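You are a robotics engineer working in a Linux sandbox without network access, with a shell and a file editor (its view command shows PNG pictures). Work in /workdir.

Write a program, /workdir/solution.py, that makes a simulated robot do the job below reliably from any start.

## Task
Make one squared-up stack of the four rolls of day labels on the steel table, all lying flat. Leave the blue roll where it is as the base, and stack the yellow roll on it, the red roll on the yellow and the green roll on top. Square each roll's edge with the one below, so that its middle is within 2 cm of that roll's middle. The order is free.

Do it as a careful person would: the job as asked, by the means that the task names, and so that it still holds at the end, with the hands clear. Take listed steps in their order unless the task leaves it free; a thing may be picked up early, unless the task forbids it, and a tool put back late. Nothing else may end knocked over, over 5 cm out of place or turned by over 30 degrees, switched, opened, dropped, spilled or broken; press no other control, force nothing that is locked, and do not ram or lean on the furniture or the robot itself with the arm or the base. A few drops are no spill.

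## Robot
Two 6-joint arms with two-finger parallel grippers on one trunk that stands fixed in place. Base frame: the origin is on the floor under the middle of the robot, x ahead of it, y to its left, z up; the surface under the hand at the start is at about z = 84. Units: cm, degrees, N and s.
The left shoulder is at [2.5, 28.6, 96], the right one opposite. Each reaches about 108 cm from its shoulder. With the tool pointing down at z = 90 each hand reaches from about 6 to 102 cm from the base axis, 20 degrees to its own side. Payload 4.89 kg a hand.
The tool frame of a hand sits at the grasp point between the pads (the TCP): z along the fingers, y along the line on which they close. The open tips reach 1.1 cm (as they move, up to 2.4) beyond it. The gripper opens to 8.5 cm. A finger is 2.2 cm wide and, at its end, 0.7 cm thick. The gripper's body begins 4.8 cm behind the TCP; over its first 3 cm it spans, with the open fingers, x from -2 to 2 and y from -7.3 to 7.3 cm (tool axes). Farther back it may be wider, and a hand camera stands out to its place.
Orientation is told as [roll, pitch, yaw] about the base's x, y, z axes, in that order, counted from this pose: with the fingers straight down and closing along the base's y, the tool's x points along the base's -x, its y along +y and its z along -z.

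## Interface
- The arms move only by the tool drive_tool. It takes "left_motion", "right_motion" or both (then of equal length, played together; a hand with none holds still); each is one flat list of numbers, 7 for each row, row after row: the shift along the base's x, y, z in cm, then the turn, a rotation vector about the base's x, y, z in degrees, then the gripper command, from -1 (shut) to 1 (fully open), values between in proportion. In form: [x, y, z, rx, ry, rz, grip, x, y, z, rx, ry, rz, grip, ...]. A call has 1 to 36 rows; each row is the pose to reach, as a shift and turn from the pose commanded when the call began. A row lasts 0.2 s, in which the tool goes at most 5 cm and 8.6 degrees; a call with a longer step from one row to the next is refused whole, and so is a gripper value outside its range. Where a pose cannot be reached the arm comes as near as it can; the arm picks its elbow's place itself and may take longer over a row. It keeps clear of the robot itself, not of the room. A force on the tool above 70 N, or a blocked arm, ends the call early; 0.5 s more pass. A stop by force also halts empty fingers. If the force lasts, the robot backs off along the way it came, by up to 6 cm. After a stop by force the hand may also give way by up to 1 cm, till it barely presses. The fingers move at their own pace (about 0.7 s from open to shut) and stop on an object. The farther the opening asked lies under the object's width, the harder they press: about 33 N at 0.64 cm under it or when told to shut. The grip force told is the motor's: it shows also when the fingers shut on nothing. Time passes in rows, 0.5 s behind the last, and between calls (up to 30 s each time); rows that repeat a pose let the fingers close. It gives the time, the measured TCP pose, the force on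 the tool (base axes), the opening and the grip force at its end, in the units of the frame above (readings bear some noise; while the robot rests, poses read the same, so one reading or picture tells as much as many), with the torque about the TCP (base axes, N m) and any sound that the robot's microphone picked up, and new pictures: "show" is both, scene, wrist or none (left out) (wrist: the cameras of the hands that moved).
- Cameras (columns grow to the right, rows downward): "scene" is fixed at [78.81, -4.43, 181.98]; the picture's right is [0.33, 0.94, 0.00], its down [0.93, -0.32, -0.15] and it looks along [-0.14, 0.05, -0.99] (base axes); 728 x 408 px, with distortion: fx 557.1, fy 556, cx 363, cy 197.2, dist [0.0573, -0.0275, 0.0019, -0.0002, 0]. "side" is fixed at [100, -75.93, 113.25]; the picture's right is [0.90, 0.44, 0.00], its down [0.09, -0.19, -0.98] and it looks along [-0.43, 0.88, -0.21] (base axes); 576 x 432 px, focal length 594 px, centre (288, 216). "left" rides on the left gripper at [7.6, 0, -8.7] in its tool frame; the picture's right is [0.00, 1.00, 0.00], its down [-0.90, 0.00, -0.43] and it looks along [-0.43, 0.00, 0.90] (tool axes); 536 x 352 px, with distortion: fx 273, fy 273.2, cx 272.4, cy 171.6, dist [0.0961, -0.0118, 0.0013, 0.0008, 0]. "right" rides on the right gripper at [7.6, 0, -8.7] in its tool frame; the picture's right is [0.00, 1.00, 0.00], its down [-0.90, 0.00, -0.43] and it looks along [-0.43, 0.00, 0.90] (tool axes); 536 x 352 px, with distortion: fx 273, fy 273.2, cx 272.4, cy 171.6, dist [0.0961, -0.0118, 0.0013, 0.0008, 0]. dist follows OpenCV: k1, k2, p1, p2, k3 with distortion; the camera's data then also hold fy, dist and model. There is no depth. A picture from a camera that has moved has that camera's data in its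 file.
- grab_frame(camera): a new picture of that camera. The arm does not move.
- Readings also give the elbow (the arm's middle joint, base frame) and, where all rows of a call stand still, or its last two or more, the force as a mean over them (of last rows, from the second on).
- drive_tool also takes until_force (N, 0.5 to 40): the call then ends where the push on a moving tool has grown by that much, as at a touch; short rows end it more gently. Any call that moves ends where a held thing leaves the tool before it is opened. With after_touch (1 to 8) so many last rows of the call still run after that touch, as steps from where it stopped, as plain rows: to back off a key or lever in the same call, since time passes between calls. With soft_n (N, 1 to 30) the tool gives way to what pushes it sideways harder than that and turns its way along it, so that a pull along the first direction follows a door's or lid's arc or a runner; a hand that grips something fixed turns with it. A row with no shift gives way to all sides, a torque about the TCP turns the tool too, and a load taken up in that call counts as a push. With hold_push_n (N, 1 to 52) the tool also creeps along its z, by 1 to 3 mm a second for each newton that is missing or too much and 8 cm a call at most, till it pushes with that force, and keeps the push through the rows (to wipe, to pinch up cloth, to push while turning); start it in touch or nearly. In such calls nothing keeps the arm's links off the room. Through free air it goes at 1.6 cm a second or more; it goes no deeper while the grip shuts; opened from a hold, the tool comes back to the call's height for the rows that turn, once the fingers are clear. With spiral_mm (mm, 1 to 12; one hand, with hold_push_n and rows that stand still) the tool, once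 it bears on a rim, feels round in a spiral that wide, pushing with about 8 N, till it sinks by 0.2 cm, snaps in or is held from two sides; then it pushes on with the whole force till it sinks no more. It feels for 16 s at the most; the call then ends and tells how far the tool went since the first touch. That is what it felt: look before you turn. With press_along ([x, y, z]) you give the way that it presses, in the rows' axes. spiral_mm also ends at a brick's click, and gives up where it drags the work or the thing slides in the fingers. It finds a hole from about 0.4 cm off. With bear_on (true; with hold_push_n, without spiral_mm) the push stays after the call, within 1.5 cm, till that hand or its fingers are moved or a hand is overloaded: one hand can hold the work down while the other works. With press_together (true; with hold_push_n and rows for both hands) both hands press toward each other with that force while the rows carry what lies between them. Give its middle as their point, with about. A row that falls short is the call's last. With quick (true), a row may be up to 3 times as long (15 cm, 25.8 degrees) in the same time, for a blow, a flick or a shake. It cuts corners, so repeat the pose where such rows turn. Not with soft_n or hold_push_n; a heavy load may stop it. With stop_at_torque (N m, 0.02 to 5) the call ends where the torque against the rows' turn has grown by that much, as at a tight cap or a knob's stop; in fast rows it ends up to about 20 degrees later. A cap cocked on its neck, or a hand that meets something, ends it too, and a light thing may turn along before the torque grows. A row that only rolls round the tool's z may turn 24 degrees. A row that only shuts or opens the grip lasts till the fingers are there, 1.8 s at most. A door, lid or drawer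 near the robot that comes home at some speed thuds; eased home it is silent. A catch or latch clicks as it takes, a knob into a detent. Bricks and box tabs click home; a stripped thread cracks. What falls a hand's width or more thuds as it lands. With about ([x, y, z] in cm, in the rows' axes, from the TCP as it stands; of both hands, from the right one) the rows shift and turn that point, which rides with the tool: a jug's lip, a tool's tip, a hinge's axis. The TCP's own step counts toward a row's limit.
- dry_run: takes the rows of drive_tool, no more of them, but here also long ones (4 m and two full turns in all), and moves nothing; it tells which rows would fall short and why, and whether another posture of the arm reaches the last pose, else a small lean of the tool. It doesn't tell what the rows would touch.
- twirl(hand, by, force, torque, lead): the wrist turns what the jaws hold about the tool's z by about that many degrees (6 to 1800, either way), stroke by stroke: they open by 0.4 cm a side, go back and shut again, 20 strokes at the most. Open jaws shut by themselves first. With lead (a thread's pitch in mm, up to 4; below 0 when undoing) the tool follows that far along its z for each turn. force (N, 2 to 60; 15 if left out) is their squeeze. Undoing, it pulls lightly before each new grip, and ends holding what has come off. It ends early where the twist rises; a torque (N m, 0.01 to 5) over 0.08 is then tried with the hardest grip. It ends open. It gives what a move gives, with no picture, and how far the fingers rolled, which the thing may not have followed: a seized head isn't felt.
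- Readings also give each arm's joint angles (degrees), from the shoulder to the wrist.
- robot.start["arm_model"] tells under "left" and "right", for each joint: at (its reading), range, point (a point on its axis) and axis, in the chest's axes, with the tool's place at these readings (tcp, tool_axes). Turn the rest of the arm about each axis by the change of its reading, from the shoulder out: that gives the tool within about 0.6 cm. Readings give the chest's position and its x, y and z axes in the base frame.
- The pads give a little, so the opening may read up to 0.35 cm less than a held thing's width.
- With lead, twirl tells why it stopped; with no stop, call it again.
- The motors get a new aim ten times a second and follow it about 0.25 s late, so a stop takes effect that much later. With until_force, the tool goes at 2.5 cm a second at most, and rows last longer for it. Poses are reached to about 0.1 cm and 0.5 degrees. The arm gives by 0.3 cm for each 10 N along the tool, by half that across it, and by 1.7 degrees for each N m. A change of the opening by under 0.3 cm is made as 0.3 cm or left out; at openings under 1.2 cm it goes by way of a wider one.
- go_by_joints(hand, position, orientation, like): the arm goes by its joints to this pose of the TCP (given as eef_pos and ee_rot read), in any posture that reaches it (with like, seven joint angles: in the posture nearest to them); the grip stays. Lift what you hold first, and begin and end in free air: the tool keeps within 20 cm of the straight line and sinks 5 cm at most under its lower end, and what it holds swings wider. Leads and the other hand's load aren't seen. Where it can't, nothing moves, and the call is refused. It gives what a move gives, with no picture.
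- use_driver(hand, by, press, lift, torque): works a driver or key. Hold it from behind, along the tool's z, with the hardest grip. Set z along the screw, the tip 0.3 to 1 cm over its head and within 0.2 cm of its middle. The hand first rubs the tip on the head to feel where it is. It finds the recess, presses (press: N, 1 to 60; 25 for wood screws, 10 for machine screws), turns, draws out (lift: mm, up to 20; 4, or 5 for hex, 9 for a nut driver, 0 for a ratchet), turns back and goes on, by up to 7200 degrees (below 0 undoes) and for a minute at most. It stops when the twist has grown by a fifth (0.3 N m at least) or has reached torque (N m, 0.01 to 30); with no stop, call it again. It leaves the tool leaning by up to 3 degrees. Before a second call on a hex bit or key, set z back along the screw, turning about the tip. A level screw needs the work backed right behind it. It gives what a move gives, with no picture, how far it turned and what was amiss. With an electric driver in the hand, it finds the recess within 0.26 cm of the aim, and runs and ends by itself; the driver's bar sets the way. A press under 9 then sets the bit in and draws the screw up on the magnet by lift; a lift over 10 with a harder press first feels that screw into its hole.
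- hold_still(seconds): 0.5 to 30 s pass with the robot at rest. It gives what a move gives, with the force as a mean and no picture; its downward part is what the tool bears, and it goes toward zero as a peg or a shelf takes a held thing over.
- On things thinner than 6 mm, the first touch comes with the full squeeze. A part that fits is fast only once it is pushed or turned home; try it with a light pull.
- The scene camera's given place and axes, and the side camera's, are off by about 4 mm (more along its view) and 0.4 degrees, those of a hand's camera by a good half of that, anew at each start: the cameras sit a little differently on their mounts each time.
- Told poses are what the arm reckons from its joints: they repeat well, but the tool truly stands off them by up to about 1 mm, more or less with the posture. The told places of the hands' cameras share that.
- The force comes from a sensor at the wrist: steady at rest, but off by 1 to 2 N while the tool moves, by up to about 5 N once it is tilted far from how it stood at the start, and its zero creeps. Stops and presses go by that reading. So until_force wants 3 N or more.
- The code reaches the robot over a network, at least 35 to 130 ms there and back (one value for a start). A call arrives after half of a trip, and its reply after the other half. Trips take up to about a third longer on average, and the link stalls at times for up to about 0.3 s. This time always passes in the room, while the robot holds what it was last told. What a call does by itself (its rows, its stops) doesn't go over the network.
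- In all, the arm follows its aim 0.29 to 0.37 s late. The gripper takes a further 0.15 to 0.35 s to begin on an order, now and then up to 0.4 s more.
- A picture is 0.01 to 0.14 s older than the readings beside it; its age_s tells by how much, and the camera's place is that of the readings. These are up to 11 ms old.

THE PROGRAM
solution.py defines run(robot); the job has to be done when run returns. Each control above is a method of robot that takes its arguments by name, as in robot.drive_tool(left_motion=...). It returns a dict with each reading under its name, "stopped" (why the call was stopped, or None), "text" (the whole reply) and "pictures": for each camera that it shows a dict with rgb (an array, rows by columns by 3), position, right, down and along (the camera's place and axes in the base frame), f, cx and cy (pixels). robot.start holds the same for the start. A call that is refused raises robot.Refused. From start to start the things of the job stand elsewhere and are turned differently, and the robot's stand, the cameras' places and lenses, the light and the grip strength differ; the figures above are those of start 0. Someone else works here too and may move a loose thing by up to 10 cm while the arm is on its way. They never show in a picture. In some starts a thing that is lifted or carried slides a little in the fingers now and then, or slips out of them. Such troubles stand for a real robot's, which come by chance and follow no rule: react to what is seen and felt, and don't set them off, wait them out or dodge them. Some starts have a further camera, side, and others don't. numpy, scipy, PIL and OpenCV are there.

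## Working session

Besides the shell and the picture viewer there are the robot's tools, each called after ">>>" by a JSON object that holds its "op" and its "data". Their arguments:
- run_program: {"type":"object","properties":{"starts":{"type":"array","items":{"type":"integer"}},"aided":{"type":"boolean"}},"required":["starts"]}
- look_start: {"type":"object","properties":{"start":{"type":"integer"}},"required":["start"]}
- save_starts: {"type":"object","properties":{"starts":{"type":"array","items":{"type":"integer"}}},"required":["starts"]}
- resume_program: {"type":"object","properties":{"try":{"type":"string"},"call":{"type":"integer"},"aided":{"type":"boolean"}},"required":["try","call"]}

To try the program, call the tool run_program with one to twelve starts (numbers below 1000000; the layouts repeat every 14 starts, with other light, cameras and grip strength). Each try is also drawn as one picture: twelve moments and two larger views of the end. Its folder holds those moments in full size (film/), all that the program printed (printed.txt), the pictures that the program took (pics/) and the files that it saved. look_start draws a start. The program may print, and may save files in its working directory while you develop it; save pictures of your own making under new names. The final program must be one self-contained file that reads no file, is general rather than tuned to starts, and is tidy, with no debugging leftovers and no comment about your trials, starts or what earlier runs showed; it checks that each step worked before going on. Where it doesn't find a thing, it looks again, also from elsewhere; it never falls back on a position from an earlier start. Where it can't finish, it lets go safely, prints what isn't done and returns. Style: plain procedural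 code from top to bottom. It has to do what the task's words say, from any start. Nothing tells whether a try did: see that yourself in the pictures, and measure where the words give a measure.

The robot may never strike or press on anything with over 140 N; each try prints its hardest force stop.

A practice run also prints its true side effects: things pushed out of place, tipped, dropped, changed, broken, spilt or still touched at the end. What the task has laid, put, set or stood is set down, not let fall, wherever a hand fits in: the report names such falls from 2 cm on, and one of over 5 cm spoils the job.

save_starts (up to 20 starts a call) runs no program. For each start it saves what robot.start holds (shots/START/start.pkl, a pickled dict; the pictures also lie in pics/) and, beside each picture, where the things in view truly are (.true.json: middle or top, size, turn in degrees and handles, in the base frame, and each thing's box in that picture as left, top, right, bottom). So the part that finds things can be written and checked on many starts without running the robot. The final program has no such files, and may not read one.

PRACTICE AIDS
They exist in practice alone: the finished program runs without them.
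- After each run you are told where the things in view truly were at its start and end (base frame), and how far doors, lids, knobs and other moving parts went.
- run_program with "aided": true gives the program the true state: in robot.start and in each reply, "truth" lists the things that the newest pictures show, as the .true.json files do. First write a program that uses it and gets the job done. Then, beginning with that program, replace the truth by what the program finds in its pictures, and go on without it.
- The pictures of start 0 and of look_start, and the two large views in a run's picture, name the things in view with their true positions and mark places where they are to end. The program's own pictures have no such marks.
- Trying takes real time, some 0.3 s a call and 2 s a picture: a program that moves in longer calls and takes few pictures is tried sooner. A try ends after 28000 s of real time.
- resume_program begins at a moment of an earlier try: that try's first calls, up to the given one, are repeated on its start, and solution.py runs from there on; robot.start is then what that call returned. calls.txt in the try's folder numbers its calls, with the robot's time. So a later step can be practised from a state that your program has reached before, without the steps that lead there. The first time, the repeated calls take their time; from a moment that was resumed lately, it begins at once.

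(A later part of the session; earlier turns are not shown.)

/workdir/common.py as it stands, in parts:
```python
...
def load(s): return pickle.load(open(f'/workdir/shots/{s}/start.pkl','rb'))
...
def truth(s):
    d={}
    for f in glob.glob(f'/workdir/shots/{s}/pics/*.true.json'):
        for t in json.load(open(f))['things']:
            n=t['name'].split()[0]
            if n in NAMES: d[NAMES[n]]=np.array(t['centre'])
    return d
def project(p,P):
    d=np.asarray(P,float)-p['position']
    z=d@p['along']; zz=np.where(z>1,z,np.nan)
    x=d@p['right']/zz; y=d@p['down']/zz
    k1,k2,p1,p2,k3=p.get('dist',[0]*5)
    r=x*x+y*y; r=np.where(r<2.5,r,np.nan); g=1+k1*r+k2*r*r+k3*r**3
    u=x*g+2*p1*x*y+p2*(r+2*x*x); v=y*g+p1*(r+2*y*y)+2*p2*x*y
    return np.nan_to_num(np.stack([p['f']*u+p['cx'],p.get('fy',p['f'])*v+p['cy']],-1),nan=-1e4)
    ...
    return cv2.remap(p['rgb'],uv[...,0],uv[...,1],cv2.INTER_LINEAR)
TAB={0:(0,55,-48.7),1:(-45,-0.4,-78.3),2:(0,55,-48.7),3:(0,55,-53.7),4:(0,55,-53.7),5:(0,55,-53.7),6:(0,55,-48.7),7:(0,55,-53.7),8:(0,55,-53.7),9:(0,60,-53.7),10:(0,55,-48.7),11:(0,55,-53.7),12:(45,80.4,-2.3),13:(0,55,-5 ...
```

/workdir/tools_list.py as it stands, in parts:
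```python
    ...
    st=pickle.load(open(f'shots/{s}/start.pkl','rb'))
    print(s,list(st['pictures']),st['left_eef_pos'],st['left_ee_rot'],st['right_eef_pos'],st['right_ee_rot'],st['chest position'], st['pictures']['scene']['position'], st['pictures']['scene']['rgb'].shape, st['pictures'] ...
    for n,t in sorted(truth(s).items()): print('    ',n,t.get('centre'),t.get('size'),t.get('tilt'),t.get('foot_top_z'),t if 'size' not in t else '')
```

```bash
cd /workdir; cat > solution.py <<'E'
"""Stack the four rolls of day labels on the steel table: blue, yellow, red, green from below.

Units are cm, degrees and N, in the robot's base frame.
A pose is [x, y, z, heading, tilt]: the jaws close level, the hand camera stands out
toward the heading, and a positive tilt swings the fingers that way, raising the camera.
A roll is a dict with "top", the middle of its upper face, and "axis", that face's normal.
"""
import cv2
import numpy as np
from scipy.ndimage import gaussian_filter1d, maximum_filter
from scipy.optimize import least_squares
from scipy.spatial.transform import Rotation

ORDER = ("blue", "yellow", "red", "green")
HUES = {"red": 0.0, "yellow": 48.0, "green": 140.0, "blue": 218.0}
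ROLL_R, CORE_R, ROLL_H = 3.6, 1.27, 2.7
SQUARE = 1.0
UP = np.array([0.0, 0.0, 1.0])

# The table's own frame starts at the corner of its two rims: a runs toward the
# backsplash, b toward the dishwasher. Furniture is given as boxes in that frame.
TABLE_Z, RIM_Z, RIM_R, DEPTH, LENGTH = 84.0, 86.4, 1.7, 59.0, 112.0
FURNITURE = np.array([
    [[DEPTH, -300, 0], [300, 300, 300]],        # backsplash and wall
    [[-8, LENGTH, 0], [300, 300, 300]],         # dishwasher
    [[1, 106, 96], [48, LENGTH, 122]],          # its handle
    [[-300, LENGTH - 2, 0], [0, 300, 94]],      # sink table
    [[-300, LENGTH + 15, 0], [0, 300, 300]],    # tap and spray
    [[-300, -300, 0], [300, -25, 300]],         # wire rack
])

HANDS = ("left", "right")
SHOULDER = {"left": np.array([6.0, 42.0, 96.0]), "right": np.array([6.0, -42.0, 96.0])}
INSET = {"left": -13.4, "right": 13.4}
UPPER_ARM, FOREARM, WRIST, TOOL = 42.5, 39.2, 10.0, 24.2
CAMERA = np.array([7.6, 0.0, -8.7])
CAMERA_DIP = 25.6
OPEN, SHUT = 1.0, -1.0

# The open hand as balls in the tool frame: x, y, z, radius.
HAND_BALLS = np.array(
    [[x, side * y, z, r] for side in (-1, 1) for x in (-0.55, 0.55)
     for y, z, r in ((4.6, 0.6, 0.6), (4.7, -0.7, 0.7), (4.8, -2.0, 0.8), (5.4, -3.5, 1.3), (5.9, -5.6, 1.7))]
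    + [[0, -5.6, -8.2, 2.2], [0, 5.6, -8.2, 2.2], [0, 0, -7.3, 2.9], [0, 0, -12, 4.8], [0, 0, -17.5, 5.2],
       [8.3, 0, -10.2, 2.8], [-4.2, 0, -10.8, 3.0]])


# ---------------------------------------------------------------- geometry

def unit(v):
    return v / np.linalg.norm(v, axis=-1, keepdims=True)


def level_way(degrees):
    turn = np.radians(degrees)
    return np.stack([np.cos(turn), np.sin(turn), np.zeros_like(turn)], axis=-1)


def spokes(axis, count=60):
    first = unit(np.cross(axis, [0.6, 0.8, 0.01]))
    turn = np.linspace(0, 2 * np.pi, count, endpoint=False)[:, None]
    return np.cos(turn) * first + np.sin(turn) * np.cross(axis, first)


def level_grid(low, high, z, step):
    x, y = np.meshgrid(np.arange(low[0], high[0], step), np.arange(low[1], high[1], step), indexing="ij")
    return np.dstack([x, y, np.full_like(x, z)])


def to_table(table, points):
    return (points - table["corner"]) @ table["axes"]


def from_table(table, points):
    return table["corner"] + points @ table["axes"].T


def apart(a, b):
    return np.linalg.norm((a - b)[..., :2], axis=-1)


def layer_of(top):
    return int(round((top[2] - TABLE_Z) / ROLL_H)) - 1


def layer_top(layer):
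    return TABLE_Z + (layer + 1) * ROLL_H


# ---------------------------------------------------------------- seeing

def project(pic, points):
    d = points - pic["position"]
    depth = np.maximum(d @ pic["along"], 1e-3)
    x, y = d @ pic["right"] / depth, d @ pic["down"] / depth
    k1, k2, p1, p2, k3 = pic.get("dist", np.zeros(5))
    r = x * x + y * y
    gain = 1 + k1 * r + k2 * r ** 2 + k3 * r ** 3
    u = pic["cx"] + pic["f"] * (x * gain + 2 * p1 * x * y + p2 * (r + 2 * x * x))
    v = pic["cy"] + pic.get("fy", pic["f"]) * (y * gain + p1 * (r + 2 * y * y) + 2 * p2 * x * y)
    in_lens = r < 1.5 * (pic["cx"] ** 2 + pic["cy"] ** 2) / pic["f"] ** 2
    return np.where(in_lens, u, -9).astype(np.float32), np.where(in_lens, v, -9).astype(np.float32)


def sample(pic, points):
    """Colours that the picture shows at a 2-D array of points; NaN outside the picture."""
    u, v = project(pic, points)
    rgb = cv2.remap(pic["rgb"].astype(np.float32), u, v, cv2.INTER_LINEAR)
    rows, cols = pic["rgb"].shape[:2]
    rgb[(u < 1) | (v < 1) | (u > cols - 2) | (v > rows - 2)] = np.nan
    return rgb


def find_table(views):
    """Fit the table's outline, two bright rims around a smooth top, to (camera, picture) pairs."""
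    step, half = 0.5, 170.0
    grid = level_grid((-half, -half), (half, half), RIM_Z, step)
    edges = np.zeros(grid.shape, np.float32)
    for camera, pic in views:
        grey = cv2.GaussianBlur(sample(pic, grid).mean(axis=2), (0, 0), 0.6)
        if camera in HANDS:
            grey[project(pic, grid)[1] > 1.1 * pic["cy"]] = np.nan
        slope = np.dstack(np.gradient(np.log(grey + 30), step))
        slope /= np.sqrt(np.sum(slope ** 2, axis=2, keepdims=True) + 0.015)
        edges += np.nan_to_num(np.dstack([slope, np.sum(slope ** 2, axis=2) - 0.2])) * (0.5 if camera in HANDS else 1)

    def box(sums, a0, a1, b0, b1):
        i0, i1 = (slice(round((a - 60 + half) / step), round((a + 100 + half) / step)) for a in (a0, a1 + step))
        j0, j1 = (slice(round((b - 150 + half) / step), round((b + 50 + half) / step)) for b in (b0, b1 + step))
        return sums[i1, j1] - sums[i0, j1] - sums[i1, j0] + sums[i0, j0]

    def fit(yaw):
        c, s = float(np.cos(np.radians(yaw))), float(np.sin(np.radians(yaw)))
        turn = np.array([[c, s, half / step * (1 - c - s)], [-s, c, half / step * (1 + s - c)]])
        gx, gy, rough = cv2.split(cv2.warpAffine(edges, turn, edges.shape[:2], flags=cv2.INTER_LINEAR | cv2.WARP_INVERSE_MAP))
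        inward, along, rough = (cv2.integral(m, sdepth=cv2.CV_64F) for m in (c * gx + s * gy, c * gy - s * gx, rough))
        score = 0.15 * box(rough, 0, 55, 111, 114) - 0.12 * box(rough, 5, 56, 5, 106)
        for low, high, weight in ((-2, -1.5, 1), (1, 2, -0.8), (3, 4, 0.4)):
            score += weight * (box(inward, low, high, 3, 108) + box(along, 3, 58, low, high))
        i, j = np.unravel_index(score.argmax(), score.shape)
        axes = np.array([[c, -s, 0], [s, c, 0], [0, 0, 1]])
        return dict(score=score.max(), yaw=yaw, axes=axes, corner=axes @ [i * step - 60, j * step - 150, 0])

    coarse = max(map(fit, np.arange(-99, 100, 1.5)), key=lambda t: t["score"])
    return max(map(fit, coarse["yaw"] + np.arange(-1.5, 1.6, 0.25)), key=lambda t: t["score"])


def ring_candidates(pic, table, z):
    """Places at height z over the table where the picture looks like a pale ring with a dark core."""
    step = 0.25
    grid = from_table(table, level_grid((-3, -3), (DEPTH + 4, LENGTH + 4), z, step))
    white = cv2.GaussianBlur(sample(pic, grid).min(axis=2), (0, 0), 0.6)
    gx, gy = np.nan_to_num(np.gradient(np.log(white + 30), step))
    size = np.hypot(gx, gy) + 0.06
    gx, gy = gx / size, gy / size
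    dx, dy = np.mgrid[-17:18, -17:18] * step
    radius, turn = np.hypot(dx, dy), np.arctan2(dy, dx)

    def band(r, width, image, weight):
        kernel = np.exp(-0.5 * ((radius - r) / width) ** 2)
        return cv2.filter2D(image.astype(np.float32), -1, (kernel * weight / kernel.sum()).astype(np.float32))

    core = band(CORE_R, 0.15, gx, np.cos(turn)) + band(CORE_R, 0.15, gy, np.sin(turn))
    edge = band(ROLL_R, 0.2, gx * gx - gy * gy, np.cos(2 * turn)) + band(ROLL_R, 0.2, 2 * gx * gy, np.sin(2 * turn))
    score = core + edge - 0.5 * band(2.4, 0.25, gx * gx + gy * gy, 1)
    peaks = (score == maximum_filter(score, 13)) & (score > 0.35) & (core > 0.3)
    return grid[peaks][np.argsort(-score[peaks])[:8]]


def ring_edges(pic, top, axis, reach):
    """Rays to the outer edge and the core's edge near a supposed roll, and the radius that each belongs to."""
    out = spokes(axis)
    pixel = np.linalg.norm(top - pic["position"]) / pic["f"]
    step = 0.025
    steps = np.arange(-reach, reach + step / 2, step)
    rays, radii = [], []
    for radius, way in ((ROLL_R, 1), (CORE_R, -1)):
        profile = sample(pic, top + out[:, None] * (radius + way * steps)[:, None])
        face = sample(pic, top + out[:, None] * (radius - way * (reach + 0.15)))
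        change = np.linalg.norm(profile - face, axis=2) if way > 0 else (face - profile).sum(axis=2) / np.sqrt(3)
        slope = np.nan_to_num(gaussian_filter1d(change, max(0.05, 0.5 * pixel) / step, order=1, mode="nearest"))
        best = slope.argmax(axis=1)
        sharp = (slope.max(axis=1) * max(0.1, pixel) / step > 5) & (best > 1) & (best < len(steps) - 2)
        rays.append((top + out * (radius + way * steps[best])[:, None])[sharp] - pic["position"])
        radii.append(np.full(sharp.sum(), radius))
    return np.vstack(rays), np.concatenate(radii)


def fit_ring(pic, top, axis=UP, free_height=False, free_lean=False):
    """Fit a roll's upper face to the picture from a first guess; None if no roll is there."""
    eye = pic["position"]
    slack = max(0.07, 0.6 * np.linalg.norm(top - eye) / pic["f"])
    stiffness = np.array([0, 0, 0.02 if free_height else 50] + 2 * [0.3 if free_lean else 500])
    for reach in (0.9, 0.9, 0.6, 0.4, 0.4):
        rays, radii = ring_edges(pic, top, axis, reach)
        if len(radii) < 40:
            return None
        across = spokes(axis, 4)[:2]

        def misfit(change):
            middle, normal = top + change[:3], unit(axis + change[3:] @ across)
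            hits = eye + rays * ((middle - eye) @ normal / (rays @ normal))[:, None]
            return np.append(np.linalg.norm(hits - middle, axis=1) - radii, stiffness * change)

        fit = least_squares(misfit, np.zeros(5), loss="cauchy", f_scale=slack * reach / 0.6, max_nfev=25, x_scale="jac")
        top, axis = top + fit.x[:3], unit(axis + fit.x[3:] @ across)
    on_edge = np.abs(fit.fun[:-5]) < 1.5 * slack
    outer, inner = on_edge[radii == ROLL_R].sum() / 60, on_edge[radii == CORE_R].sum() / 60
    if outer < 0.35 or inner < 0.55:
        return None
    shades = sample(pic, top + spokes(axis)[:, None] * np.array([0.5, 0.9, 2.0, 2.4, 2.8])[:, None])
    white = np.nanmedian(shades[:, 2:], axis=(0, 1))
    even = np.mean(np.linalg.norm(shades[:, 2:] - white, axis=2) < 0.15 * np.linalg.norm(white))
    dark = np.nanmedian(shades[:, :2]) / white.mean()
    if even < 0.55 or dark > 0.9 or outer + inner + even < 1.9:
        return None
    return dict(top=top, axis=axis, white=white, quality=outer + inner + even, dbg=(outer, inner, even, dark))


def label_colour(pic, ring, below=0):
    """The colour of the labels round a fitted roll, or round the one so many layers below it."""
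    out = spokes(ring["axis"], 90)
    depths = below * ROLL_H + np.linspace(0.5, ROLL_H - 0.4, 7)
    wall = ring["top"] + ROLL_R * out[:, None] - depths[:, None] * ring["axis"]
    facing = np.sum(unit(pic["position"] - wall[:, 3]) * out, axis=1) > 0.15
    if facing.sum() < 8:
        return None
    balanced = np.nan_to_num(sample(pic, wall[facing]) / ring["white"]).astype(np.float32)
    hue, rich, light = cv2.split(cv2.cvtColor(balanced, cv2.COLOR_RGB2HSV))
    vivid = (rich > 0.4) & (rich * light > 0.1)
    votes = sorted((np.mean(vivid & (np.abs((hue - h + 180) % 360 - 180) < (20 if h < 90 else 35))), colour)
                   for colour, h in HUES.items())
    return votes[-1][1] if votes[-1][0] > 0.2 + 1.5 * votes[-2][0] else None


def rings_in(pic, table, layers, close):
    """Rolls in a picture. A close picture also tells their height and lean."""
    found = []
    for layer in layers:
        for guess in ring_candidates(pic, table, layer_top(layer)):
            ring = fit_ring(pic, guess, free_height=close)
            if close and (ring is None or ring["quality"] < 2.9):
                leaning = fit_ring(pic, guess, free_height=True, free_lean=True)
                if leaning and leaning["axis"][2] < 0.985 and leaning["quality"] > (ring["quality"] + 0.15 if ring else 2.5):
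                    ring = leaning
            if ring and layer_top(0) - 1.5 < ring["top"][2] < layer_top(len(ORDER)):
                found.append(ring)
    kept = []
    for ring in sorted(found, key=lambda r: -r["quality"]):
        sight = unit(ring["top"] - pic["position"])
        if all(np.linalg.norm(np.cross(other["top"] - pic["position"], sight)) > 2.5 for other in kept):
            ring["colour"] = label_colour(pic, ring)
            kept.append(ring)
    return kept


# ---------------------------------------------------------------- the arms and the room

def tool_axes(poses):
    way, tilt = level_way(poses[..., 3]), np.radians(poses[..., 4:])
    x, z = way * np.cos(tilt) + UP * np.sin(tilt), way * np.sin(tilt) - UP * np.cos(tilt)
    return np.stack([x, np.cross(z, x), z], axis=-1)


def make_poses(points, heading, tilt):
    columns = np.broadcast_arrays(points[..., 0], points[..., 1], points[..., 2], heading, tilt)
    return np.stack(columns, axis=-1).astype(float)


def shifted(poses, shift):
    return make_poses(poses[..., :3] + shift, poses[..., 3], poses[..., 4])


def bearing(hand, points):
    """The direction of the arm's plane when its wrist is over these points."""
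    d = points[..., :3] - SHOULDER[hand]
    aside = np.arcsin(INSET[hand] / np.maximum(np.hypot(d[..., 0], d[..., 1]), 14))
    return np.degrees(np.arctan2(d[..., 1], d[..., 0]) - aside)


def unwound(hand, poses):
    """The same poses, with headings counted so that no turn between them crosses the wrist's stop."""
    plane = bearing(hand, poses)
    return make_poses(poses, plane + (poses[..., 3] - plane) % 360, poses[..., 4])


def arm_shape(hand, poses):
    """For each pose: the arm as balls (middles, radii), and how many cm it has to spare at its limits."""
    axes = tool_axes(poses)
    hand_end = poses[:, :3] - TOOL * axes[..., 2]
    sideways = level_way(bearing(hand, hand_end) + 90)
    link = unit(np.cross(axes[..., 2], sideways))
    wrist = hand_end - WRIST * link
    forearm_end = wrist - INSET[hand] * sideways
    span = np.linalg.norm(forearm_end - SHOULDER[hand], axis=1)
    way = unit(forearm_end - SHOULDER[hand])
    foot = (span ** 2 + UPPER_ARM ** 2 - FOREARM ** 2) / (2 * span)
    rise = np.sqrt(np.maximum(UPPER_ARM ** 2 - foot ** 2, 0))
    elbow = SHOULDER[hand] + foot[:, None] * way + rise[:, None] * np.cross(way, sideways)
    twist = np.degrees(np.arccos(np.clip(-np.sum(axes[..., 0] * link, axis=1), -1, 1)))
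    swing = np.degrees(np.arcsin(np.abs(np.sum(axes[..., 2] * sideways, axis=1))))
    ahead = np.sum((forearm_end - SHOULDER[hand]) * np.cross(sideways, UP), axis=1)
    spare = np.min([UPPER_ARM + FOREARM - span, span - 20, ahead - 8, (173 - twist) / 2, (62 - swing) / 2], axis=0)
    joints = [hand_end, wrist, forearm_end] + [elbow + k * (forearm_end - elbow) for k in (0, 0.25, 0.5, 0.75)]
    joints += [SHOULDER[hand] + k * (elbow - SHOULDER[hand]) + INSET[hand] * sideways for k in (0, 0.25, 0.5, 0.75, 1)]
    middles = np.concatenate([poses[:, None, :3] + HAND_BALLS[:, :3] @ axes.transpose(0, 2, 1), np.stack(joints, axis=1)], axis=1)
    return middles, np.append(HAND_BALLS[:, 3], np.full(len(joints), 8.0)), spare


def room_gap(job, middles, radii, skip=()):
    """The least gap between each set of balls and the rims, the furniture and the rolls."""
    points = to_table(job["table"], middles)
    a, b, z = np.moveaxis(points, -1, 0)
    gaps = [np.sqrt(a ** 2 + (b - b.clip(0, LENGTH)) ** 2 + (z - RIM_Z) ** 2) - RIM_R,
            np.sqrt(b ** 2 + (a - a.clip(0, DEPTH)) ** 2 + (z - RIM_Z) ** 2) - RIM_R,
            np.where(radii > 2, z - TABLE_Z, np.inf)]
    gaps += [np.linalg.norm(points - points.clip(low, high), axis=-1) for low, high in FURNITURE]
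    tops = [roll["top"] for colour, roll in job["rolls"].items() if colour not in skip] + job["unnamed"]
    gaps += [np.hypot((apart(middles, top) - ROLL_R).clip(0), (z - top[2]).clip(0)) for top in tops]
    return np.min(np.min(gaps, axis=0) - radii, axis=-1)


def margins(job, hand, poses, skip=()):
    """For each pose: the gap to the room and the other arm, and the reach to spare."""
    middles, radii, spare = arm_shape(hand, poses)
    gap = room_gap(job, middles, radii, skip)
    other = HANDS[1 - HANDS.index(hand)]
    if job["holder"] in (None, hand):
        others, other_radii, _ = arm_shape(other, pose_of(job, other)[None] if job["parked"].get(other) is None else job["parked"][other][None])
        big, other_big = radii > 2, other_radii > 2
        between = np.linalg.norm(middles[:, big, None] - others[0, other_big], axis=-1) - radii[big, None] - other_radii[other_big]
        gap = np.minimum(gap, between.min(axis=(1, 2)) - 1)
    return gap, spare


def pose_of(job, hand):
    axes = read_axes(job, hand)
    heading = np.degrees(np.arctan2(axes[0, 1], -axes[1, 1]))
    tilt = np.degrees(np.arctan2(axes[2, 0], -axes[2, 2]))
    return unwound(hand, np.array([*job["now"][hand + "_eef_pos"], heading, tilt]))


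def read_axes(job, hand):
    return Rotation.from_euler("xyz", job["now"][hand + "_ee_rot"], degrees=True).as_matrix() @ np.diag([-1.0, 1.0, -1.0])
E
python3 - <<'E'
from common import load
from solution import *
np.set_printoptions(precision=1,suppress=True)
for s in (0,1,15):
    st=load(s); job=dict(now=st)
    for h in HANDS:
        p=pose_of(job,h); m,r,sp=arm_shape(h,p[None]); print(h,p,m[0,-1],st[h+'_elbow'],sp,bearing(h,p),st[h+'_joint angles'],abs(tool_axes(p)-read_axes(job,h)).max())
E
```

```text
left [ 53.8  15.7 109.4 180.1   0. ] [  6.5  28.  138.3] [9.7, 40.3, 138.28] [24.6] -14.572838974368038 [14.5, 5.4, 0.0, 91.5, 96.9, 90.0, 14.6] 2.3115190317390955e-16
right [ 55.1 -33.1 105.7 179.9   0. ] [  7.1 -28.6 138.5] [5.89, -41.31, 138.51] [30.1] -5.321374446778165 [-5.3, -0.2, 0.0, 102.8, 102.6, 90.0, -5.2] 4.579669976578771e-16
left [ 38.2  -6.8 114.4 180.    0. ] [  2.4  27.  137.8] [11.12, 36.2, 137.8] [18.4] -43.296384820728974 [43.3, 10.4, 0.0, 78.4, 88.8, 90.0, 43.3] 1.2246467991473532e-16
right [ 31.4 -78.6 105.6 180.    0.1] [ 17.1 -32.5 138.1] [5.01, -36.21, 138.1] [24.5] -72.80492802432302 [-72.8, -7.9, 0.0, 110.1, 102.1, 90.1, -72.7] 0.0017453257076118663
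left [ 47.4  -1.9 112.4 180.1   0. ] [  6.5  25.5 137.4] [13.59, 36.1, 137.41] [18.2] -33.80507938330564 [33.8, 13.1, 0.0, 78.1, 91.1, 90.0, 33.9] 2.3115190317390955e-16
right [ 14.2 -78.7 109.1 180.    0. ] [ 21.2 -30.1 136.2] [8.71, -28.29, 136.2] [17.2] -98.19513143705166 [-98.2, -19.1, 0.0, 113.2, 94.1, 90.0, -98.2] 1.2246467991473532e-16
```

```bash
cd /workdir; python3 - <<'E'
s=open('solution.py').read()
s=s[:s.index('def room_gap')]
s+='''def room_gap(job, middles, radii, skip=()):
    """The least gap between each set of balls and the rims, the furniture and the rolls."""
    points = to_table(job["table"], middles)
    a, b, z = np.moveaxis(points, -1, 0)
    gaps = [np.sqrt(a ** 2 + (b - b.clip(0, LENGTH)) ** 2 + (z - RIM_Z) ** 2) - RIM_R,
            np.sqrt(b ** 2 + (a - a.clip(0, DEPTH)) ** 2 + (z - RIM_Z) ** 2) - RIM_R,
            np.where(radii > 2, z - TABLE_Z, np.inf)]
    gaps += [np.linalg.norm(points - points.clip(low, high), axis=-1) for low, high in FURNITURE]
    for colour, roll in job["rolls"].items():
        if colour not in skip:
            crown = roll["top"][2] + ROLL_R * np.linalg.norm(roll["axis"][:2])
            gaps.append(np.hypot((apart(middles, roll["top"]) - ROLL_R).clip(0), (z - crown).clip(0)))
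    return np.min(np.min(gaps, axis=0) - radii, axis=-1)


def margins(job, hand, poses, other_pose, skip=(), grip=None):
    """For each pose: the gap to the room and the other arm, and the reach to spare."""
    middles, radii, spare = arm_shape(hand, poses)
    gap = room_gap(job, middles, radii, skip)
    if grip:
        load = grip["top"] - ROLL_H / 2 * grip["axis"] + 2.3 * spokes(grip["axis"], 10)
        load = poses[:, None, :3] + load @ tool_axes(poses).transpose(0, 2, 1)
        gap = np.minimum(gap, room_gap(job, load, np.full(10, 1.5), skip))
    others, other_radii, _ = arm_shape(other_hand(hand), other_pose[None])
    big = radii > 2
    between = np.linalg.norm(middles[:, big, None] - others[0, big], axis=-1) - radii[big, None] - other_radii[big]
    return np.minimum(gap, between.min(axis=(1, 2)) - 1), spare


def pose_costs(job, hand, stages, skip=()):
    """How awkward each alternative is, given its pose at every stage; infinite where it cannot be done."""
    gap, spare = np.min([margins(job, hand, poses, job["rest"][other_hand(hand)], skip) for poses in stages], axis=0)
    twist = np.abs(stages[0][:, 3] - bearing(hand, stages[0]) - 180)
    cost = 2 * (2.5 - gap).clip(0) ** 2 + 0.3 * (4 - spare).clip(0) ** 2 + twist / 180
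    return np.where((gap > 0.1) & (spare > 0.9), cost, np.inf)


def other_hand(hand):
    return HANDS[1 - HANDS.index(hand)]


def read_axes(job, hand):
    return Rotation.from_euler("xyz", job["now"][hand + "_ee_rot"], degrees=True).as_matrix() @ np.diag([-1.0, 1.0, -1.0])


def pose_of(job, hand):
    axes = read_axes(job, hand)
    heading = np.degrees(np.arctan2(axes[0, 1], -axes[1, 1]))
    tilt = np.degrees(np.arctan2(axes[2, 0], -axes[2, 2]))
    return unwound(hand, np.array([*job["now"][hand + "_eef_pos"], heading, tilt]))


def step_count(start, end, cm, degrees):
    change = end - start
    return int(np.ceil(max(np.linalg.norm(change[:3]) / cm, np.linalg.norm(change[3:]) / degrees, 1)))


def find_route(job, hand, goal):
    """Waypoints from the hand's pose to the goal: straight, over the top, or by a place near the shoulder."""
    start = pose_of(job, hand)
    high = max(start[2], goal[2])
    routes = [[goal]]
    for z in (high, high + 4, high + 10):
        up, down = shifted(start, (z - start[2]) * UP), shifted(goal, (z - goal[2]) * UP)
        routes += [[up, goal], [down, goal], [up, down, goal]]
    for z in (high, high + 4, high + 10):
        for radius in (65, 52, 78, 40):
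            for share in (0.5, 0, 1):
                plane = (1 - share) * bearing(hand, start) + share * bearing(hand, goal)
                hub = SHOULDER[hand] + radius * level_way(plane) + INSET[hand] * level_way(plane + 90)
                hub[2] = z
                turn = [make_poses(hub, end[3] - bearing(hand, end) + plane, end[4]) for end in (start, goal)]
                routes += [turn + [goal], [shifted(start, 4 * UP)] + turn + [goal]]
    other = pose_of(job, other_hand(hand))
    end_gap, end_spare = margins(job, hand, np.array([start, goal]), other, grip=job["grip"])
    for route in routes:
        legs = zip([start] + route, route)
        path = np.vstack([np.linspace(a, b, step_count(a, b, 1.0, 3.0) + 1) for a, b in legs])
        gap, spare = margins(job, hand, path, other, grip=job["grip"])
        from_ends = np.linalg.norm(path[:, None] - [start, goal], axis=2)
        wanted = np.minimum(2.5, np.min(end_gap - 0.2 + 0.1 * from_ends, axis=1))
        if np.all(gap > wanted) and spare.min() > min(0.9, end_spare[0] - 0.2):
            return route
    return None


# ---------------------------------------------------------------- moving

def drive(job, hand, poses, **options):
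    """One drive_tool call through these poses; False if it was stopped."""
    shifts = poses[:, :3] - job["now"][hand + "_eef_pos"]
    turns = Rotation.from_matrix(tool_axes(poses) @ read_axes(job, hand).T).as_rotvec(degrees=True)
    rows = np.column_stack([shifts, turns, np.full(len(poses), job["jaws"][hand])])
    job["now"] = job["robot"].drive_tool(**{hand + "_motion": rows.round(3).ravel().tolist()}, **options)
    LOG(job, hand, poses[-1], options)
    return not job["now"]["stopped"]


def glide(job, hand, goal, **options):
    """Go straight to a pose, easing in and out; False if the hand did not get there."""
    start = pose_of(job, hand)
    pieces = np.linspace(start, goal, step_count(start, goal, 80, 150) + 1)
    for a, b in zip(pieces, pieces[1:]):
        eased = (1 - np.cos(np.linspace(0, np.pi, step_count(a, b, 2.5, 4.6) + 3)[1:, None])) / 2
        if not drive(job, hand, a + eased * (b - a), **options):
            return False
    miss = pose_of(job, hand) - goal
    return np.linalg.norm(miss[:3]) < 0.6 and np.linalg.norm(miss[3:]) < 3


def travel(job, hand, goal):
    route = find_route(job, hand, goal)
    if route is None: print("no route", hand, goal)
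    return route is not None and all(glide(job, hand, pose) for pose in route)


def set_jaws(job, hand, command):
    job["jaws"][hand] = command
    drive(job, hand, np.tile(pose_of(job, hand), (3, 1)))


def rest_pose(job, hand):
    """A pose near the arm's own shoulder, off the table and clear of the furniture."""
    planes = np.arange(-30, 61, 10) * np.sign(SHOULDER[hand][1])
    points = SHOULDER[hand] + 32 * level_way(planes) + INSET[hand] * level_way(planes + 90) + 12 * UP
    poses = make_poses(points, planes + 180, 0)
    middles, radii, _ = arm_shape(hand, poses)
    off_table = -to_table(job["table"], points)[:, 0]
    return poses[np.argmax(room_gap(job, middles, radii).clip(max=10) + 0.5 * off_table.clip(max=15) - 0.03 * np.abs(planes))]


def park(job, hand):
    return np.abs(pose_of(job, hand) - job["rest"][hand]).max() < 2 or travel(job, hand, job["rest"][hand])


# ---------------------------------------------------------------- keeping track of the rolls

def grab(job, camera):
    job["now"] = job["robot"].grab_frame(camera=camera)
    return job["now"]["pictures"][camera]


def layers_in_use(job):
    return range(min(max([layer_of(roll["top"]) for roll in job["rolls"].values()] + [0]) + 2, len(ORDER)))


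def look(job, hand):
    """Note the rolls that this hand's camera shows now, and return their colours."""
    pic = grab(job, hand)
    rolls, seen = job["rolls"], set()
    for ring in rings_in(pic, job["table"], layers_in_use(job), close=True):
        print("   ring", ring["colour"], ring["top"].round(2), ring["axis"].round(2), np.round(ring["dbg"], 2))
        if job["grip"] and np.linalg.norm(ring["top"] - pose_of(job, hand)[:3]) < 2.5:
            continue
        nearby = [c for c in rolls if np.linalg.norm(rolls[c]["top"] - ring["top"]) < 2]
        colour = ring["colour"] or min(nearby, key=lambda c: np.linalg.norm(rolls[c]["top"] - ring["top"]), default=None)
        if colour is None or colour in seen or (job["grip"] and colour == job["grip"]["colour"]):
            continue
        seen.add(colour)
        ring["range"] = np.linalg.norm(ring["top"] - pic["position"])
        if ring["axis"][2] > 0.985:
            ring["top"][2] = layer_top(layer_of(ring["top"]))
        if colour not in nearby or ring["range"] < max(25, rolls[colour]["range"]):
            rolls[colour] = ring
        for below in range(1, layer_of(ring["top"]) + 1):
            under, top = label_colour(pic, ring, below), ring["top"] - below * ROLL_H * UP
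            if under and under not in seen and ring["axis"][2] > 0.985:
                seen.add(under)
                if under not in rolls or apart(rolls[under]["top"], top) > 4 or layer_of(rolls[under]["top"]) != layer_of(top):
                    rolls[under] = dict(top=top, axis=UP, range=np.inf)
    return seen


def inspect(job, spot):
    """Look at a spot on the slant, so that the labels show, with whichever hand does it best."""
    headings, slants = (g.ravel() for g in np.meshgrid(np.arange(0, 360, 10), (38, 50, 60)))
    eyes = spot + 32 * (level_way(headings) * np.sin(np.radians(slants))[:, None] + UP * np.cos(np.radians(slants))[:, None])
    poses = make_poses(eyes, headings, CAMERA_DIP - slants)
    poses = shifted(poses, -tool_axes(poses) @ CAMERA)
    choices = []
    for hand in HANDS:
        options = unwound(hand, poses)
        way = np.linalg.norm((options - pose_of(job, hand)) * [1, 1, 1, 0.2, 0.2], axis=1)
        costs = pose_costs(job, hand, [options]) + way / 60 + slants / 30 + 2 * (options[:, 2] < layer_top(len(ORDER)))
        choices += [(cost, hand, pose) for cost, pose in zip(costs, options) if np.isfinite(cost)]
    for _, hand, pose in sorted(choices, key=lambda c: c[0])[:3]:
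        if park(job, other_hand(hand)) and travel(job, hand, pose):
            return look(job, hand)
    return set()


def survey(job):
    """Find all rolls afresh: rings from above, then each from close by, then the rest of the table."""
    for hand in HANDS:
        park(job, hand)
    rings = rings_in(grab(job, "scene"), job["table"], [0], close=False)
    print("survey", [r["top"].round(1) for r in rings])
    seen = set()
    for ring in rings:
        if not any(apart(job["rolls"][colour]["top"], ring["top"]) < 3 for colour in seen):
            seen |= inspect(job, ring["top"])
    spots = [roll["top"] for colour, roll in job["rolls"].items() if colour not in seen]
    spots += [from_table(job["table"], np.array([a, b, layer_top(0)])) for b in (14, 42, 70, 96) for a in (14, 44)]
    for spot in spots:
        if len(seen) < len(ORDER):
            seen |= inspect(job, spot)
    job["rolls"] = {colour: roll for colour, roll in job["rolls"].items() if colour in seen}


def stack_height(job):
    """How many rolls, from the blue one up, lie flat and square in their places."""
    rolls = job["rolls"]
    for layer, colour in enumerate(ORDER):
        if colour not in rolls or layer_of(rolls[colour]["top"]) != layer or rolls[colour]["axis"][2] < 0.985:
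            return layer
        if layer and apart(rolls[colour]["top"], rolls[ORDER[layer - 1]]["top"]) > SQUARE:
            return layer
    return len(ORDER)


# ---------------------------------------------------------------- choosing grasps

def planned_grip(tilt):
    """A roll in the tool frame when it is taken at this tilt with the fingertips just above its underside."""
    sin, cos = np.sin(np.radians(tilt)), np.cos(np.radians(tilt))
    axis = np.array([sin, 0, -cos])
    return dict(axis=axis, top=axis * (ROLL_H - 0.45 - 1.65 * cos - 1.1 * abs(sin)))


def holding_poses(hand, grip, top, axis, headings):
    """Poses at which a roll held with this grip lies at top, with this axis."""
    tilt = np.arctan2(grip["axis"][0], -grip["axis"][2]) + np.arctan2(-level_way(headings) @ axis, axis[2])
    poses = make_poses(top, headings, np.degrees(tilt))
    return unwound(hand, shifted(poses, -tool_axes(poses) @ grip["top"]))


def backed_off(poses, distance):
    return shifted(poses, distance * unit(UP - tool_axes(poses)[..., 2]))


def peering_poses(poses, spot):
    """Poses above these from which the camera sees the spot past the held roll."""
    poses = shifted(poses, HOVER * UP)
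    axes = tool_axes(poses)
    eye, sight = poses[..., :3] + axes @ CAMERA, axes @ [-0.12, 0, 1]
    return shifted(poses, spot - eye - sight * (spot - eye)[..., 2:] / sight[..., 2:])


def column_of(job, top):
    return [colour for colour, roll in job["rolls"].items() if apart(roll["top"], top) < 2]


def picking_costs(job, hand, grip, colour):
    roll = job["rolls"][colour]
    headings = HEADINGS
    if roll["axis"][2] < 0.985:
        headings = np.degrees(np.arctan2(roll["axis"][1], roll["axis"][0])) + np.array([-8, 0, 8, 172, 180, 188])
    poses = holding_poses(hand, grip, roll["top"], roll["axis"], headings)
    stages = [poses, backed_off(poses, 4), backed_off(poses, 10), shifted(poses, HOVER * UP)]
    costs = pose_costs(job, hand, stages, column_of(job, roll["top"]))
    for place, heading in job["blocked"]:
        costs += 5 * (apart(place, roll["top"]) < 3) * (np.abs((headings - heading + 90) % 180 - 90) < 15)
    return costs, poses


def placing_costs(job, hand, grip, spot, colour):
    poses = holding_poses(hand, grip, spot + ROLL_H * UP, UP, HEADINGS)
    stages = [poses, shifted(poses, HOVER * UP), peering_poses(poses, spot), backed_off(poses, 10)]
    return pose_costs(job, hand, stages, column_of(job, spot) + [colour]), poses


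def plan_move(job, colour, spot):
    """The least awkward way to take a roll and set it on a spot: cost, hand, grip, heading."""
    best = (np.inf, None, None, None)
    for hand in HANDS:
        for tilt in TILTS:
            grip = planned_grip(tilt)
            picking, picks = picking_costs(job, hand, grip, colour)
            if picking.min() + abs(tilt) / 20 < best[0]:
                placing, places = placing_costs(job, hand, grip, spot, colour)
                costs = picking + np.min(placing + np.abs(picks[:, 3:4] - places[:, 3]) / 180, axis=1) + abs(tilt) / 20
                best = min(best, (costs.min(), hand, grip, picks[costs.argmin(), 3]), key=lambda plan: plan[0])
    return best


def free_spots(job, colour):
    """Bare places on the table, those that both arms reach most easily first."""
    spots = from_table(job["table"], level_grid((12, 12), (DEPTH - 14, LENGTH - 20), TABLE_Z, 5.0)).reshape(-1, 3)
    for other, roll in job["rolls"].items():
        spots = spots[apart(spots, roll["top"]) > (6 if other == colour else 16)]
    strain = np.max([np.abs(apart(spots, SHOULDER[hand]) - 60) for hand in HANDS], axis=0)
    return spots[np.argsort(strain)]


# ---------------------------------------------------------------- handling a roll

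def holds_roll(job, hand):
    return abs(job["now"][hand + "_gripper_width"] - 2 * ROLL_R) < 0.7


def pick_up(job, hand, colour, grip, heading):
    """Close in on a roll, looking twice on the way, grip it and lift it."""
    for distance in (10, 4, 0):
        roll = job["rolls"][colour]
        grasp = holding_poses(hand, grip, roll["top"], roll["axis"], np.array(heading))
        if distance == 0:
            break
        if not (travel if distance == 10 else glide)(job, hand, backed_off(grasp, distance)):
            job["blocked"].append((roll["top"], heading))
            return False
        if colour not in look(job, hand) or np.linalg.norm(job["rolls"][colour]["top"] - roll["top"]) > 1.5:
            print(f"The {colour} roll is not where it was.")
            return False
    if glide(job, hand, backed_off(grasp, 3.5)) and glide(job, hand, grasp, until_force=5):
        set_jaws(job, hand, SHUT)
        if holds_roll(job, hand):
            job["grip"] = dict(grip, colour=colour)
            del job["rolls"][colour]
            return glide(job, hand, shifted(grasp, HOVER * UP)) or holds_roll(job, hand)
        set_jaws(job, hand, OPEN)
    print(f"The fingers did not get round the {colour} roll.")
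    job["blocked"].append((roll["top"], heading))
    glide(job, hand, backed_off(grasp, 10))
    return False


def check_grip(job, hand, pic):
    """Measure how the held roll sits in the fingers; False if it is gone."""
    if not holds_roll(job, hand):
        return False
    grip, axes, tcp = job["grip"], read_axes(job, hand), pose_of(job, hand)[:3]
    ring = fit_ring(pic, tcp + axes @ grip["top"], axes @ grip["axis"], free_height=True, free_lean=True)
    if ring:
        top, axis = (ring["top"] - tcp) @ axes, ring["axis"] @ axes
        print("   grip", top.round(2), grip["top"].round(2), np.degrees(np.arctan2([axis[0], grip["axis"][0], axis[1]], [-axis[2], -grip["axis"][2], 1])).round(1), np.round(ring["dbg"], 2))
        grip["top"] = top
        if axis @ grip["axis"] < np.cos(np.radians(3)):
            grip["axis"] = unit(axis * [1, 0, 1])
    else:
        print("   grip not seen")
    return True


def lower_and_release(job, hand, pose):
    """Lower the held roll onto its place by touch and let go; False if it met something else or nothing."""
    above = shifted(pose, HOVER * UP)
    if not glide(job, hand, above):
        return False
    if glide(job, hand, shifted(pose, 0.7 * UP), until_force=4):
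        drive(job, hand, shifted(pose, np.arange(0.6, -0.9, -0.1)[:, None] * UP), until_force=3.5)
    touched = job["now"]["stopped"] and abs(pose_of(job, hand)[2] - pose[2]) < 0.8
    if not (touched and holds_roll(job, hand)):
        glide(job, hand, above)
        return False
    set_jaws(job, hand, OPEN)
    grip, job["grip"] = job["grip"], None
    job["rolls"][grip["colour"]] = dict(top=pose[:3] + tool_axes(pose) @ grip["top"], axis=UP, range=np.inf)
    glide(job, hand, backed_off(pose, 10))
    return True


def put_down(job, hand, spot, base=None):
    """Set the held roll on the roll named base, or else on the bare table at spot."""
    colour = job["grip"]["colour"]
    for _ in range(4):
        spot = job["rolls"][base]["top"] if base else spot
        costs, poses = placing_costs(job, hand, job["grip"], spot, colour)
        costs = costs + np.abs(poses[:, 3] - pose_of(job, hand)[3]) / 180
        if not np.isfinite(costs.min()):
            return False
        pose = poses[costs.argmin()]
        for aside in (0, -6.5, 6.5):
            if travel(job, hand, shifted(peering_poses(pose, spot), aside * level_way(pose[3]))):
                seen = look(job, hand)
                if not check_grip(job, hand, job["now"]["pictures"][hand]):
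                    return False
                if base is None or base in seen:
                    break
            elif not holds_roll(job, hand):
                return False
        else:
            return False
        if base is None and any(apart(roll["top"], spot) < 11 for roll in job["rolls"].values()):
            return False
        target = job["rolls"][base]["top"] if base else spot
        final = holding_poses(hand, job["grip"], target + ROLL_H * UP, UP, np.array(pose[3]))
        if np.linalg.norm(final[:3] - pose[:3]) < 2 and abs(final[4] - pose[4]) < 8 and lower_and_release(job, hand, final):
            return True
    return False


def move_roll(job, colour, base):
    """Bring a roll onto the roll named base; with none, or if one grasp cannot do it, to a bare spot."""
    spot = job["rolls"][base]["top"] if base else None
    plan = plan_move(job, colour, spot) if base else (np.inf,)
    if plan[0] > 12:
        for free in free_spots(job, colour)[:12:4]:
            detour = plan_move(job, colour, free)
            if detour[0] + 4 < plan[0]:
                plan, spot, base = detour, free, None
                break
    if not np.isfinite(plan[0]):
        print(f"No grasp reaches the {colour} roll.")
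        return False
    _, hand, grip, heading = plan
    print("plan", colour, base, spot, plan)
    source = job["rolls"][colour]["top"]
    if not (park(job, other_hand(hand)) and pick_up(job, hand, colour, grip, heading)) and not job["grip"]:
        return colour in inspect(job, job["rolls"][colour]["top"])
    if put_down(job, hand, spot, base):
        return colour in look(job, hand)
    for free in free_spots(job, colour)[::5]:
        if holds_roll(job, hand) and put_down(job, hand, free):
            return False
    if holds_roll(job, hand):
        raise RuntimeError("cannot put down")
    print(f"The {colour} roll slipped out of the fingers.")
    job["grip"] = None
    glide(job, hand, backed_off(pose_of(job, hand), 6))
    set_jaws(job, hand, OPEN)
    return False


def LOG(job, hand, pose, options):
    n = job["now"]
    print(f"  {n['time_s']:6.1f} {hand} to {pose.round(1)} err {(pose_of(job, hand) - pose).round(2)} F {n[hand + '_ft_force']} w {n[hand + '_gripper_width']} g {n[hand + '_grip_force']} {options or ''} {n['stopped'] or ''}", [l for l in n["text"].split("\\n") if "sound" in l.lower() or "short" in l.lower() or "heard" in l.lower()] or "")


def run(robot):
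    np.set_printoptions(suppress=True)
    job = dict(robot=robot, now=robot.start, rolls={}, grip=None, blocked=[], jaws=dict.fromkeys(HANDS, OPEN))
    views = [(camera, pic) for camera, pic in robot.start["pictures"].items() if camera != "side"]
    job["table"] = find_table(views)
    job["rest"] = {hand: rest_pose(job, hand) for hand in HANDS}
    print(job["table"], job["rest"])
    survey(job)
    for _ in range(14):
        height = stack_height(job)
        if height == len(ORDER):
            if len(inspect(job, job["rolls"][ORDER[-1]]["top"])) == len(ORDER) and stack_height(job) == len(ORDER):
                break
            survey(job)
        elif height == 0 or ORDER[height] not in job["rolls"]:
            break
        elif not move_roll(job, ORDER[height], ORDER[height - 1]):
            survey(job)
    for hand in HANDS:
        park(job, hand)
    print(stack_height(job), {c: r["top"].round(2) for c, r in job["rolls"].items()})
'''
s=s.replace("SQUARE = 1.0\n","SQUARE = 1.2\nHOVER = 4.0\n")
s=s.replace("OPEN, SHUT = 1.0, -1.0\n","OPEN, SHUT = 1.0, -1.0\nHEADINGS = np.arange(0.0, 360.0, 5.0)\nTILTS = (0, -10, 10, -20, 20, 30, -30, 35, 40, 45, 50, 55, 60)\n")
open('solution.py','w').write(s)
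E
sed -i 's/1:(-45,-0.4,-78.3)/1:(-45,-2.6,-80.2)/' common.py
cat > t_plan.py <<'E'
from common import load,truth,TAB
from solution import *
import time
np.set_printoptions(precision=1,suppress=True)
def mkjob(L):
    yaw,x,y=TAB[L%14]; c,s=np.cos(np.radians(yaw)),np.sin(np.radians(yaw))
    job=dict(now=dict(load(L)),rolls={},grip=None,blocked=[],table=dict(corner=np.array([x,y,0.]),axes=np.array([[c,-s,0],[s,c,0],[0,0,1]])))
    job['rest']={h:rest_pose(job,h) for h in HANDS}
    return job
if __name__=='__main__':
  for L in range(14):
    job=mkjob(L)
    print(L,job['rest'],[None if (r:=find_route(job,h,job['rest'][h])) is None else len(r) for h in HANDS])
    job['rolls']={c:dict(top=np.array([*t[:2],86.7]),axis=UP) for c,t in truth(L).items()}
    for k in (1,2,3):
        c=ORDER[k]; spot=job['rolls'][ORDER[k-1]]['top']; t0=time.process_time()
        p=plan_move(job,c,spot)
        show=lambda p:(f'{p[0]:.1f}',p[1],p[2] and round(np.degrees(np.arcsin(p[2]['axis'][0]))),p[3] and round(p[3]))
        out=[c,show(p)]
        if p[0]>12:
            f=free_spots(job,c)[0]; out+=['relay',f,show(plan_move(job,c,f))]
            job['rolls'][c]['top']=f+[0,0,2.7]; out+=[show(plan_move(job,c,spot))]
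        print('   ',*out,round(time.process_time()-t0,1))
        job['rolls'][c]['top']=spot+[0,0,2.7]
E
python3 t_plan.py
```

```text
0 {'left': array([ 38. ,  28.6, 108. , 180. ,   0. ]), 'right': array([ 38. , -28.6, 108. , 180. ,   0. ])} [1, 1]
    yellow ('0.0', 'right', 0, 185) 0.4
    red ('1.7', 'left', -30, 150) 0.4
    green ('0.1', 'right', 0, 190) 0.4
1 {'left': array([ 38. ,  28.6, 108. , 180. ,   0. ]), 'right': array([ 31.5, -18.5, 108. , 200. ,   0. ])} [1, 1]
    yellow ('0.3', 'right', 0, 105) 0.3
    red ('0.2', 'right', 0, 180) 0.5
    green ('0.1', 'right', 0, 140) 0.3
2 {'left': array([ 38. ,  28.6, 108. , 180. ,   0. ]), 'right': array([ 38. , -28.6, 108. , 180. ,   0. ])} [1, 1]
    yellow ('2.4', 'right', -30, 180) 0.4
    red ('2.9', 'right', -30, 210) 0.5
    green ('3.1', 'right', 30, 60) 0.4
3 {'left': array([ 38. ,  28.6, 108. , 180. ,   0. ]), 'right': array([ 38. , -28.6, 108. , 180. ,   0. ])} [1, 1]
    yellow ('inf', None, None, None) relay [67.  -1.7 84. ] ('0.7', 'right', -10, 175) ('3.5', 'left', 35, 210) 1.3
    red ('3.4', 'left', 35, 295) 0.5
    green ('inf', None, None, None) relay [67.  -1.7 84. ] ('2.1', 'right', -30, 200) ('3.6', 'left', 35, 225) 1.1
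4 {'left': array([ 38. ,  28.6, 108. , 180. ,   0. ]), 'right': array([ 38. , -28.6, 108. , 180. ,   0. ])} [1, 1]
    yellow ('2.0', 'left', -30, 165) 0.4
    red ('1.9', 'left', 20, 115) 0.3
    green ('2.0', 'left', -30, 175) 0.3
5 {'left': array([ 38. ,  28.6, 108. , 180. ,   0. ]), 'right': array([ 38. , -28.6, 108. , 180. ,   0. ])} [1, 1]
    yellow ('0.6', 'right', -10, 175) 0.3
    red ('0.7', 'right', -10, 180) 0.4
    green ('inf', None, None, None) relay [67.  -1.7 84. ] ('4.6', 'left', 50, 325) ('0.6', 'right', -10, 180) 1.0
6 {'left': array([ 38. ,  28.6, 108. , 180. ,   0. ]), 'right': array([ 38. , -28.6, 108. , 180. ,   0. ])} [1, 1]
    yellow ('1.7', 'left', -30, 140) 0.3
    red ('1.0', 'left', -20, 165) 0.3
    green ('10.1', 'left', 45, 275) 0.3
7 {'left': array([ 38. ,  28.6, 108. , 180. ,   0. ]), 'right': array([ 38. , -28.6, 108. , 180. ,   0. ])} [1, 1]
    yellow ('1.5', 'right', -10, 265) 0.3
    red ('0.7', 'left', -10, 165) 0.3
    green ('1.7', 'right', -30, 185) 0.3
8 {'left': array([ 38. ,  28.6, 108. , 180. ,   0. ]), 'right': array([ 38. , -28.6, 108. , 180. ,   0. ])} [1, 1]
    yellow ('1.2', 'right', -20, 170) 0.3
    red ('0.8', 'left', -10, 170) 0.3
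    green ('1.2', 'left', -20, 175) 0.3
9 {'left': array([ 38. ,  28.6, 108. , 180. ,   0. ]), 'right': array([ 38. , -28.6, 108. , 180. ,   0. ])} [1, 1]
    yellow ('0.1', 'right', 0, 180) 0.3
    red ('0.5', 'left', 0, 170) 0.3
    green ('1.1', 'right', -20, 195) 0.3
10 {'left': array([ 38. ,  28.6, 108. , 180. ,   0. ]), 'right': array([ 38. , -28.6, 108. , 180. ,   0. ])} [1, 1]
    yellow ('0.1', 'right', 0, 185) 0.3
    red ('2.1', 'left', -30, 230) 0.3
    green ('0.1', 'left', 0, 165) 0.3
11 {'left': array([ 38. ,  28.6, 108. , 180. ,   0. ]), 'right': array([ 38. , -28.6, 108. , 180. ,   0. ])} [1, 1]
    yellow ('0.6', 'right', -10, 175) 0.3
    red ('0.7', 'right', -10, 205) 0.4
    green ('1.6', 'right', -30, 200) 0.4
12 {'left': array([ 31.5,  18.5, 108. , 160. ,   0. ]), 'right': array([ 38. , -28.6, 108. , 180. ,   0. ])} [1, 1]
    yellow ('0.1', 'left', 0, 180) 0.3
    red ('0.1', 'left', 0, 180) 0.3
    green ('1.0', 'left', -20, 180) 0.3
13 {'left': array([ 38. ,  28.6, 108. , 180. ,   0. ]), 'right': array([ 38. , -28.6, 108. , 180. ,   0. ])} [1, 1]
    yellow ('1.8', 'right', -20, 185) 0.4
    red ('2.6', 'right', 20, 340) 0.5
    green ('inf', None, None, None) relay [67.  -1.7 84. ] ('4.5', 'left', 50, 330) ('2.0', 'right', -30, 235) 1.0
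```

>>> {"op": "run_program", "data": {"starts": [0]}}

```text
start 0: the program crashed; ended at 9 s after 3 calls; force stops 0; side effects: none; picture: runs/004_start0/film.png
truly, at the start (base frame, cm): tuesday label roll middle [63.8, -27.5, 85.3], turned 143.0 degrees; monday label roll middle [79.4, -18.0, 85.3], turned 107.0 degrees; wednesday label roll middle [86.3, 24.1, 85.3], turned -33.0 degrees; friday label roll middle [78.4, -0.4, 85.3], turned 28.0 degrees
truly, at the end (base frame, cm): tuesday label roll middle [63.8, -27.5, 85.3], turned 143.0 degrees; monday label roll middle [79.4, -18.0, 85.3], turned 107.0 degrees; wednesday label roll middle [86.3, 24.1, 85.3], turned -33.0 degrees; friday label roll middle [78.4, -0.4, 85.3], turned 28.0 degrees
{'score': np.float64(1577.7135806959122), 'yaw': np.float64(0.0), 'axes': array([[ 1., -0.,  0.],
       [ 0.,  1.,  0.],
       [ 0.,  0.,  1.]]), 'corner': array([ 54.5, -49. ,   0. ])} {'left': array([ 38. ,  28.6, 108. , 180. ,   0. ]), 'right': array([ 38. , -28.6, 108. , 180. ,   0. ])}
     6.3 left to [ 38.   28.6 108.  180.    0. ] err [ 0.01 -0.07  0.04  0.1  -0.  ] F [0.3, -0.4, 0.0] w 8.52 g 0.1   
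     9.0 right to [ 38.  -28.6 108.  180.    0. ] err [-0.05  0.07 -0.02 -0.1   0.  ] F [-0.1, 0.0, 0.0] w 8.52 g 0.2   
survey [array([85.5, 23.1, 86.7]), array([77.7, -1. , 86.7]), array([ 78.7, -18.4,  86.7]), array([ 63.3, -27.9,  86.7])]
Traceback (most recent call last):
  File "solution.py", line 748, in run
    survey(job)
    ~~~~~~^^^^^
  File "solution.py", line 513, in survey
    seen |= inspect(job, ring["top"])
            ~~~~~~~^^^^^^^^^^^^^^^^^^
  File "solution.py", line 495, in inspect
    way = np.linalg.norm((options - pose_of(job, hand)) * [1, 1, 1, 0.2, 0.2], axis=1)
                                    ~~~~~~~^^^^^^^^^^^
  File "solution.py", line 359, in pose_of
    axes = read_axes(job, hand)
  File "solution.py", line 355, in read_axes
    return Rotation.from_euler("xyz", job["now"][hand + "_ee_rot"], degrees=True).as_matrix() @ np.diag([-1.0, 1.0, -1.0])
                                      ~~~~~~~~~~^^^^^^^^^^^^^^^^^^
KeyError: 'left_ee_rot'
```

```bash
cd /workdir; python3 - <<'E'
s=open('solution.py').read()
s=s.replace('''    job["now"] = job["robot"].grab_frame(camera=camera)
    return job["now"]["pictures"][camera]
''','''    job["picture"] = job["robot"].grab_frame(camera=camera)["pictures"][camera]
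    return job["picture"]
''').replace('job["now"]["pictures"][hand]','job["picture"]')
open('solution.py','w').write(s)
E
```

```text
(no output)
```

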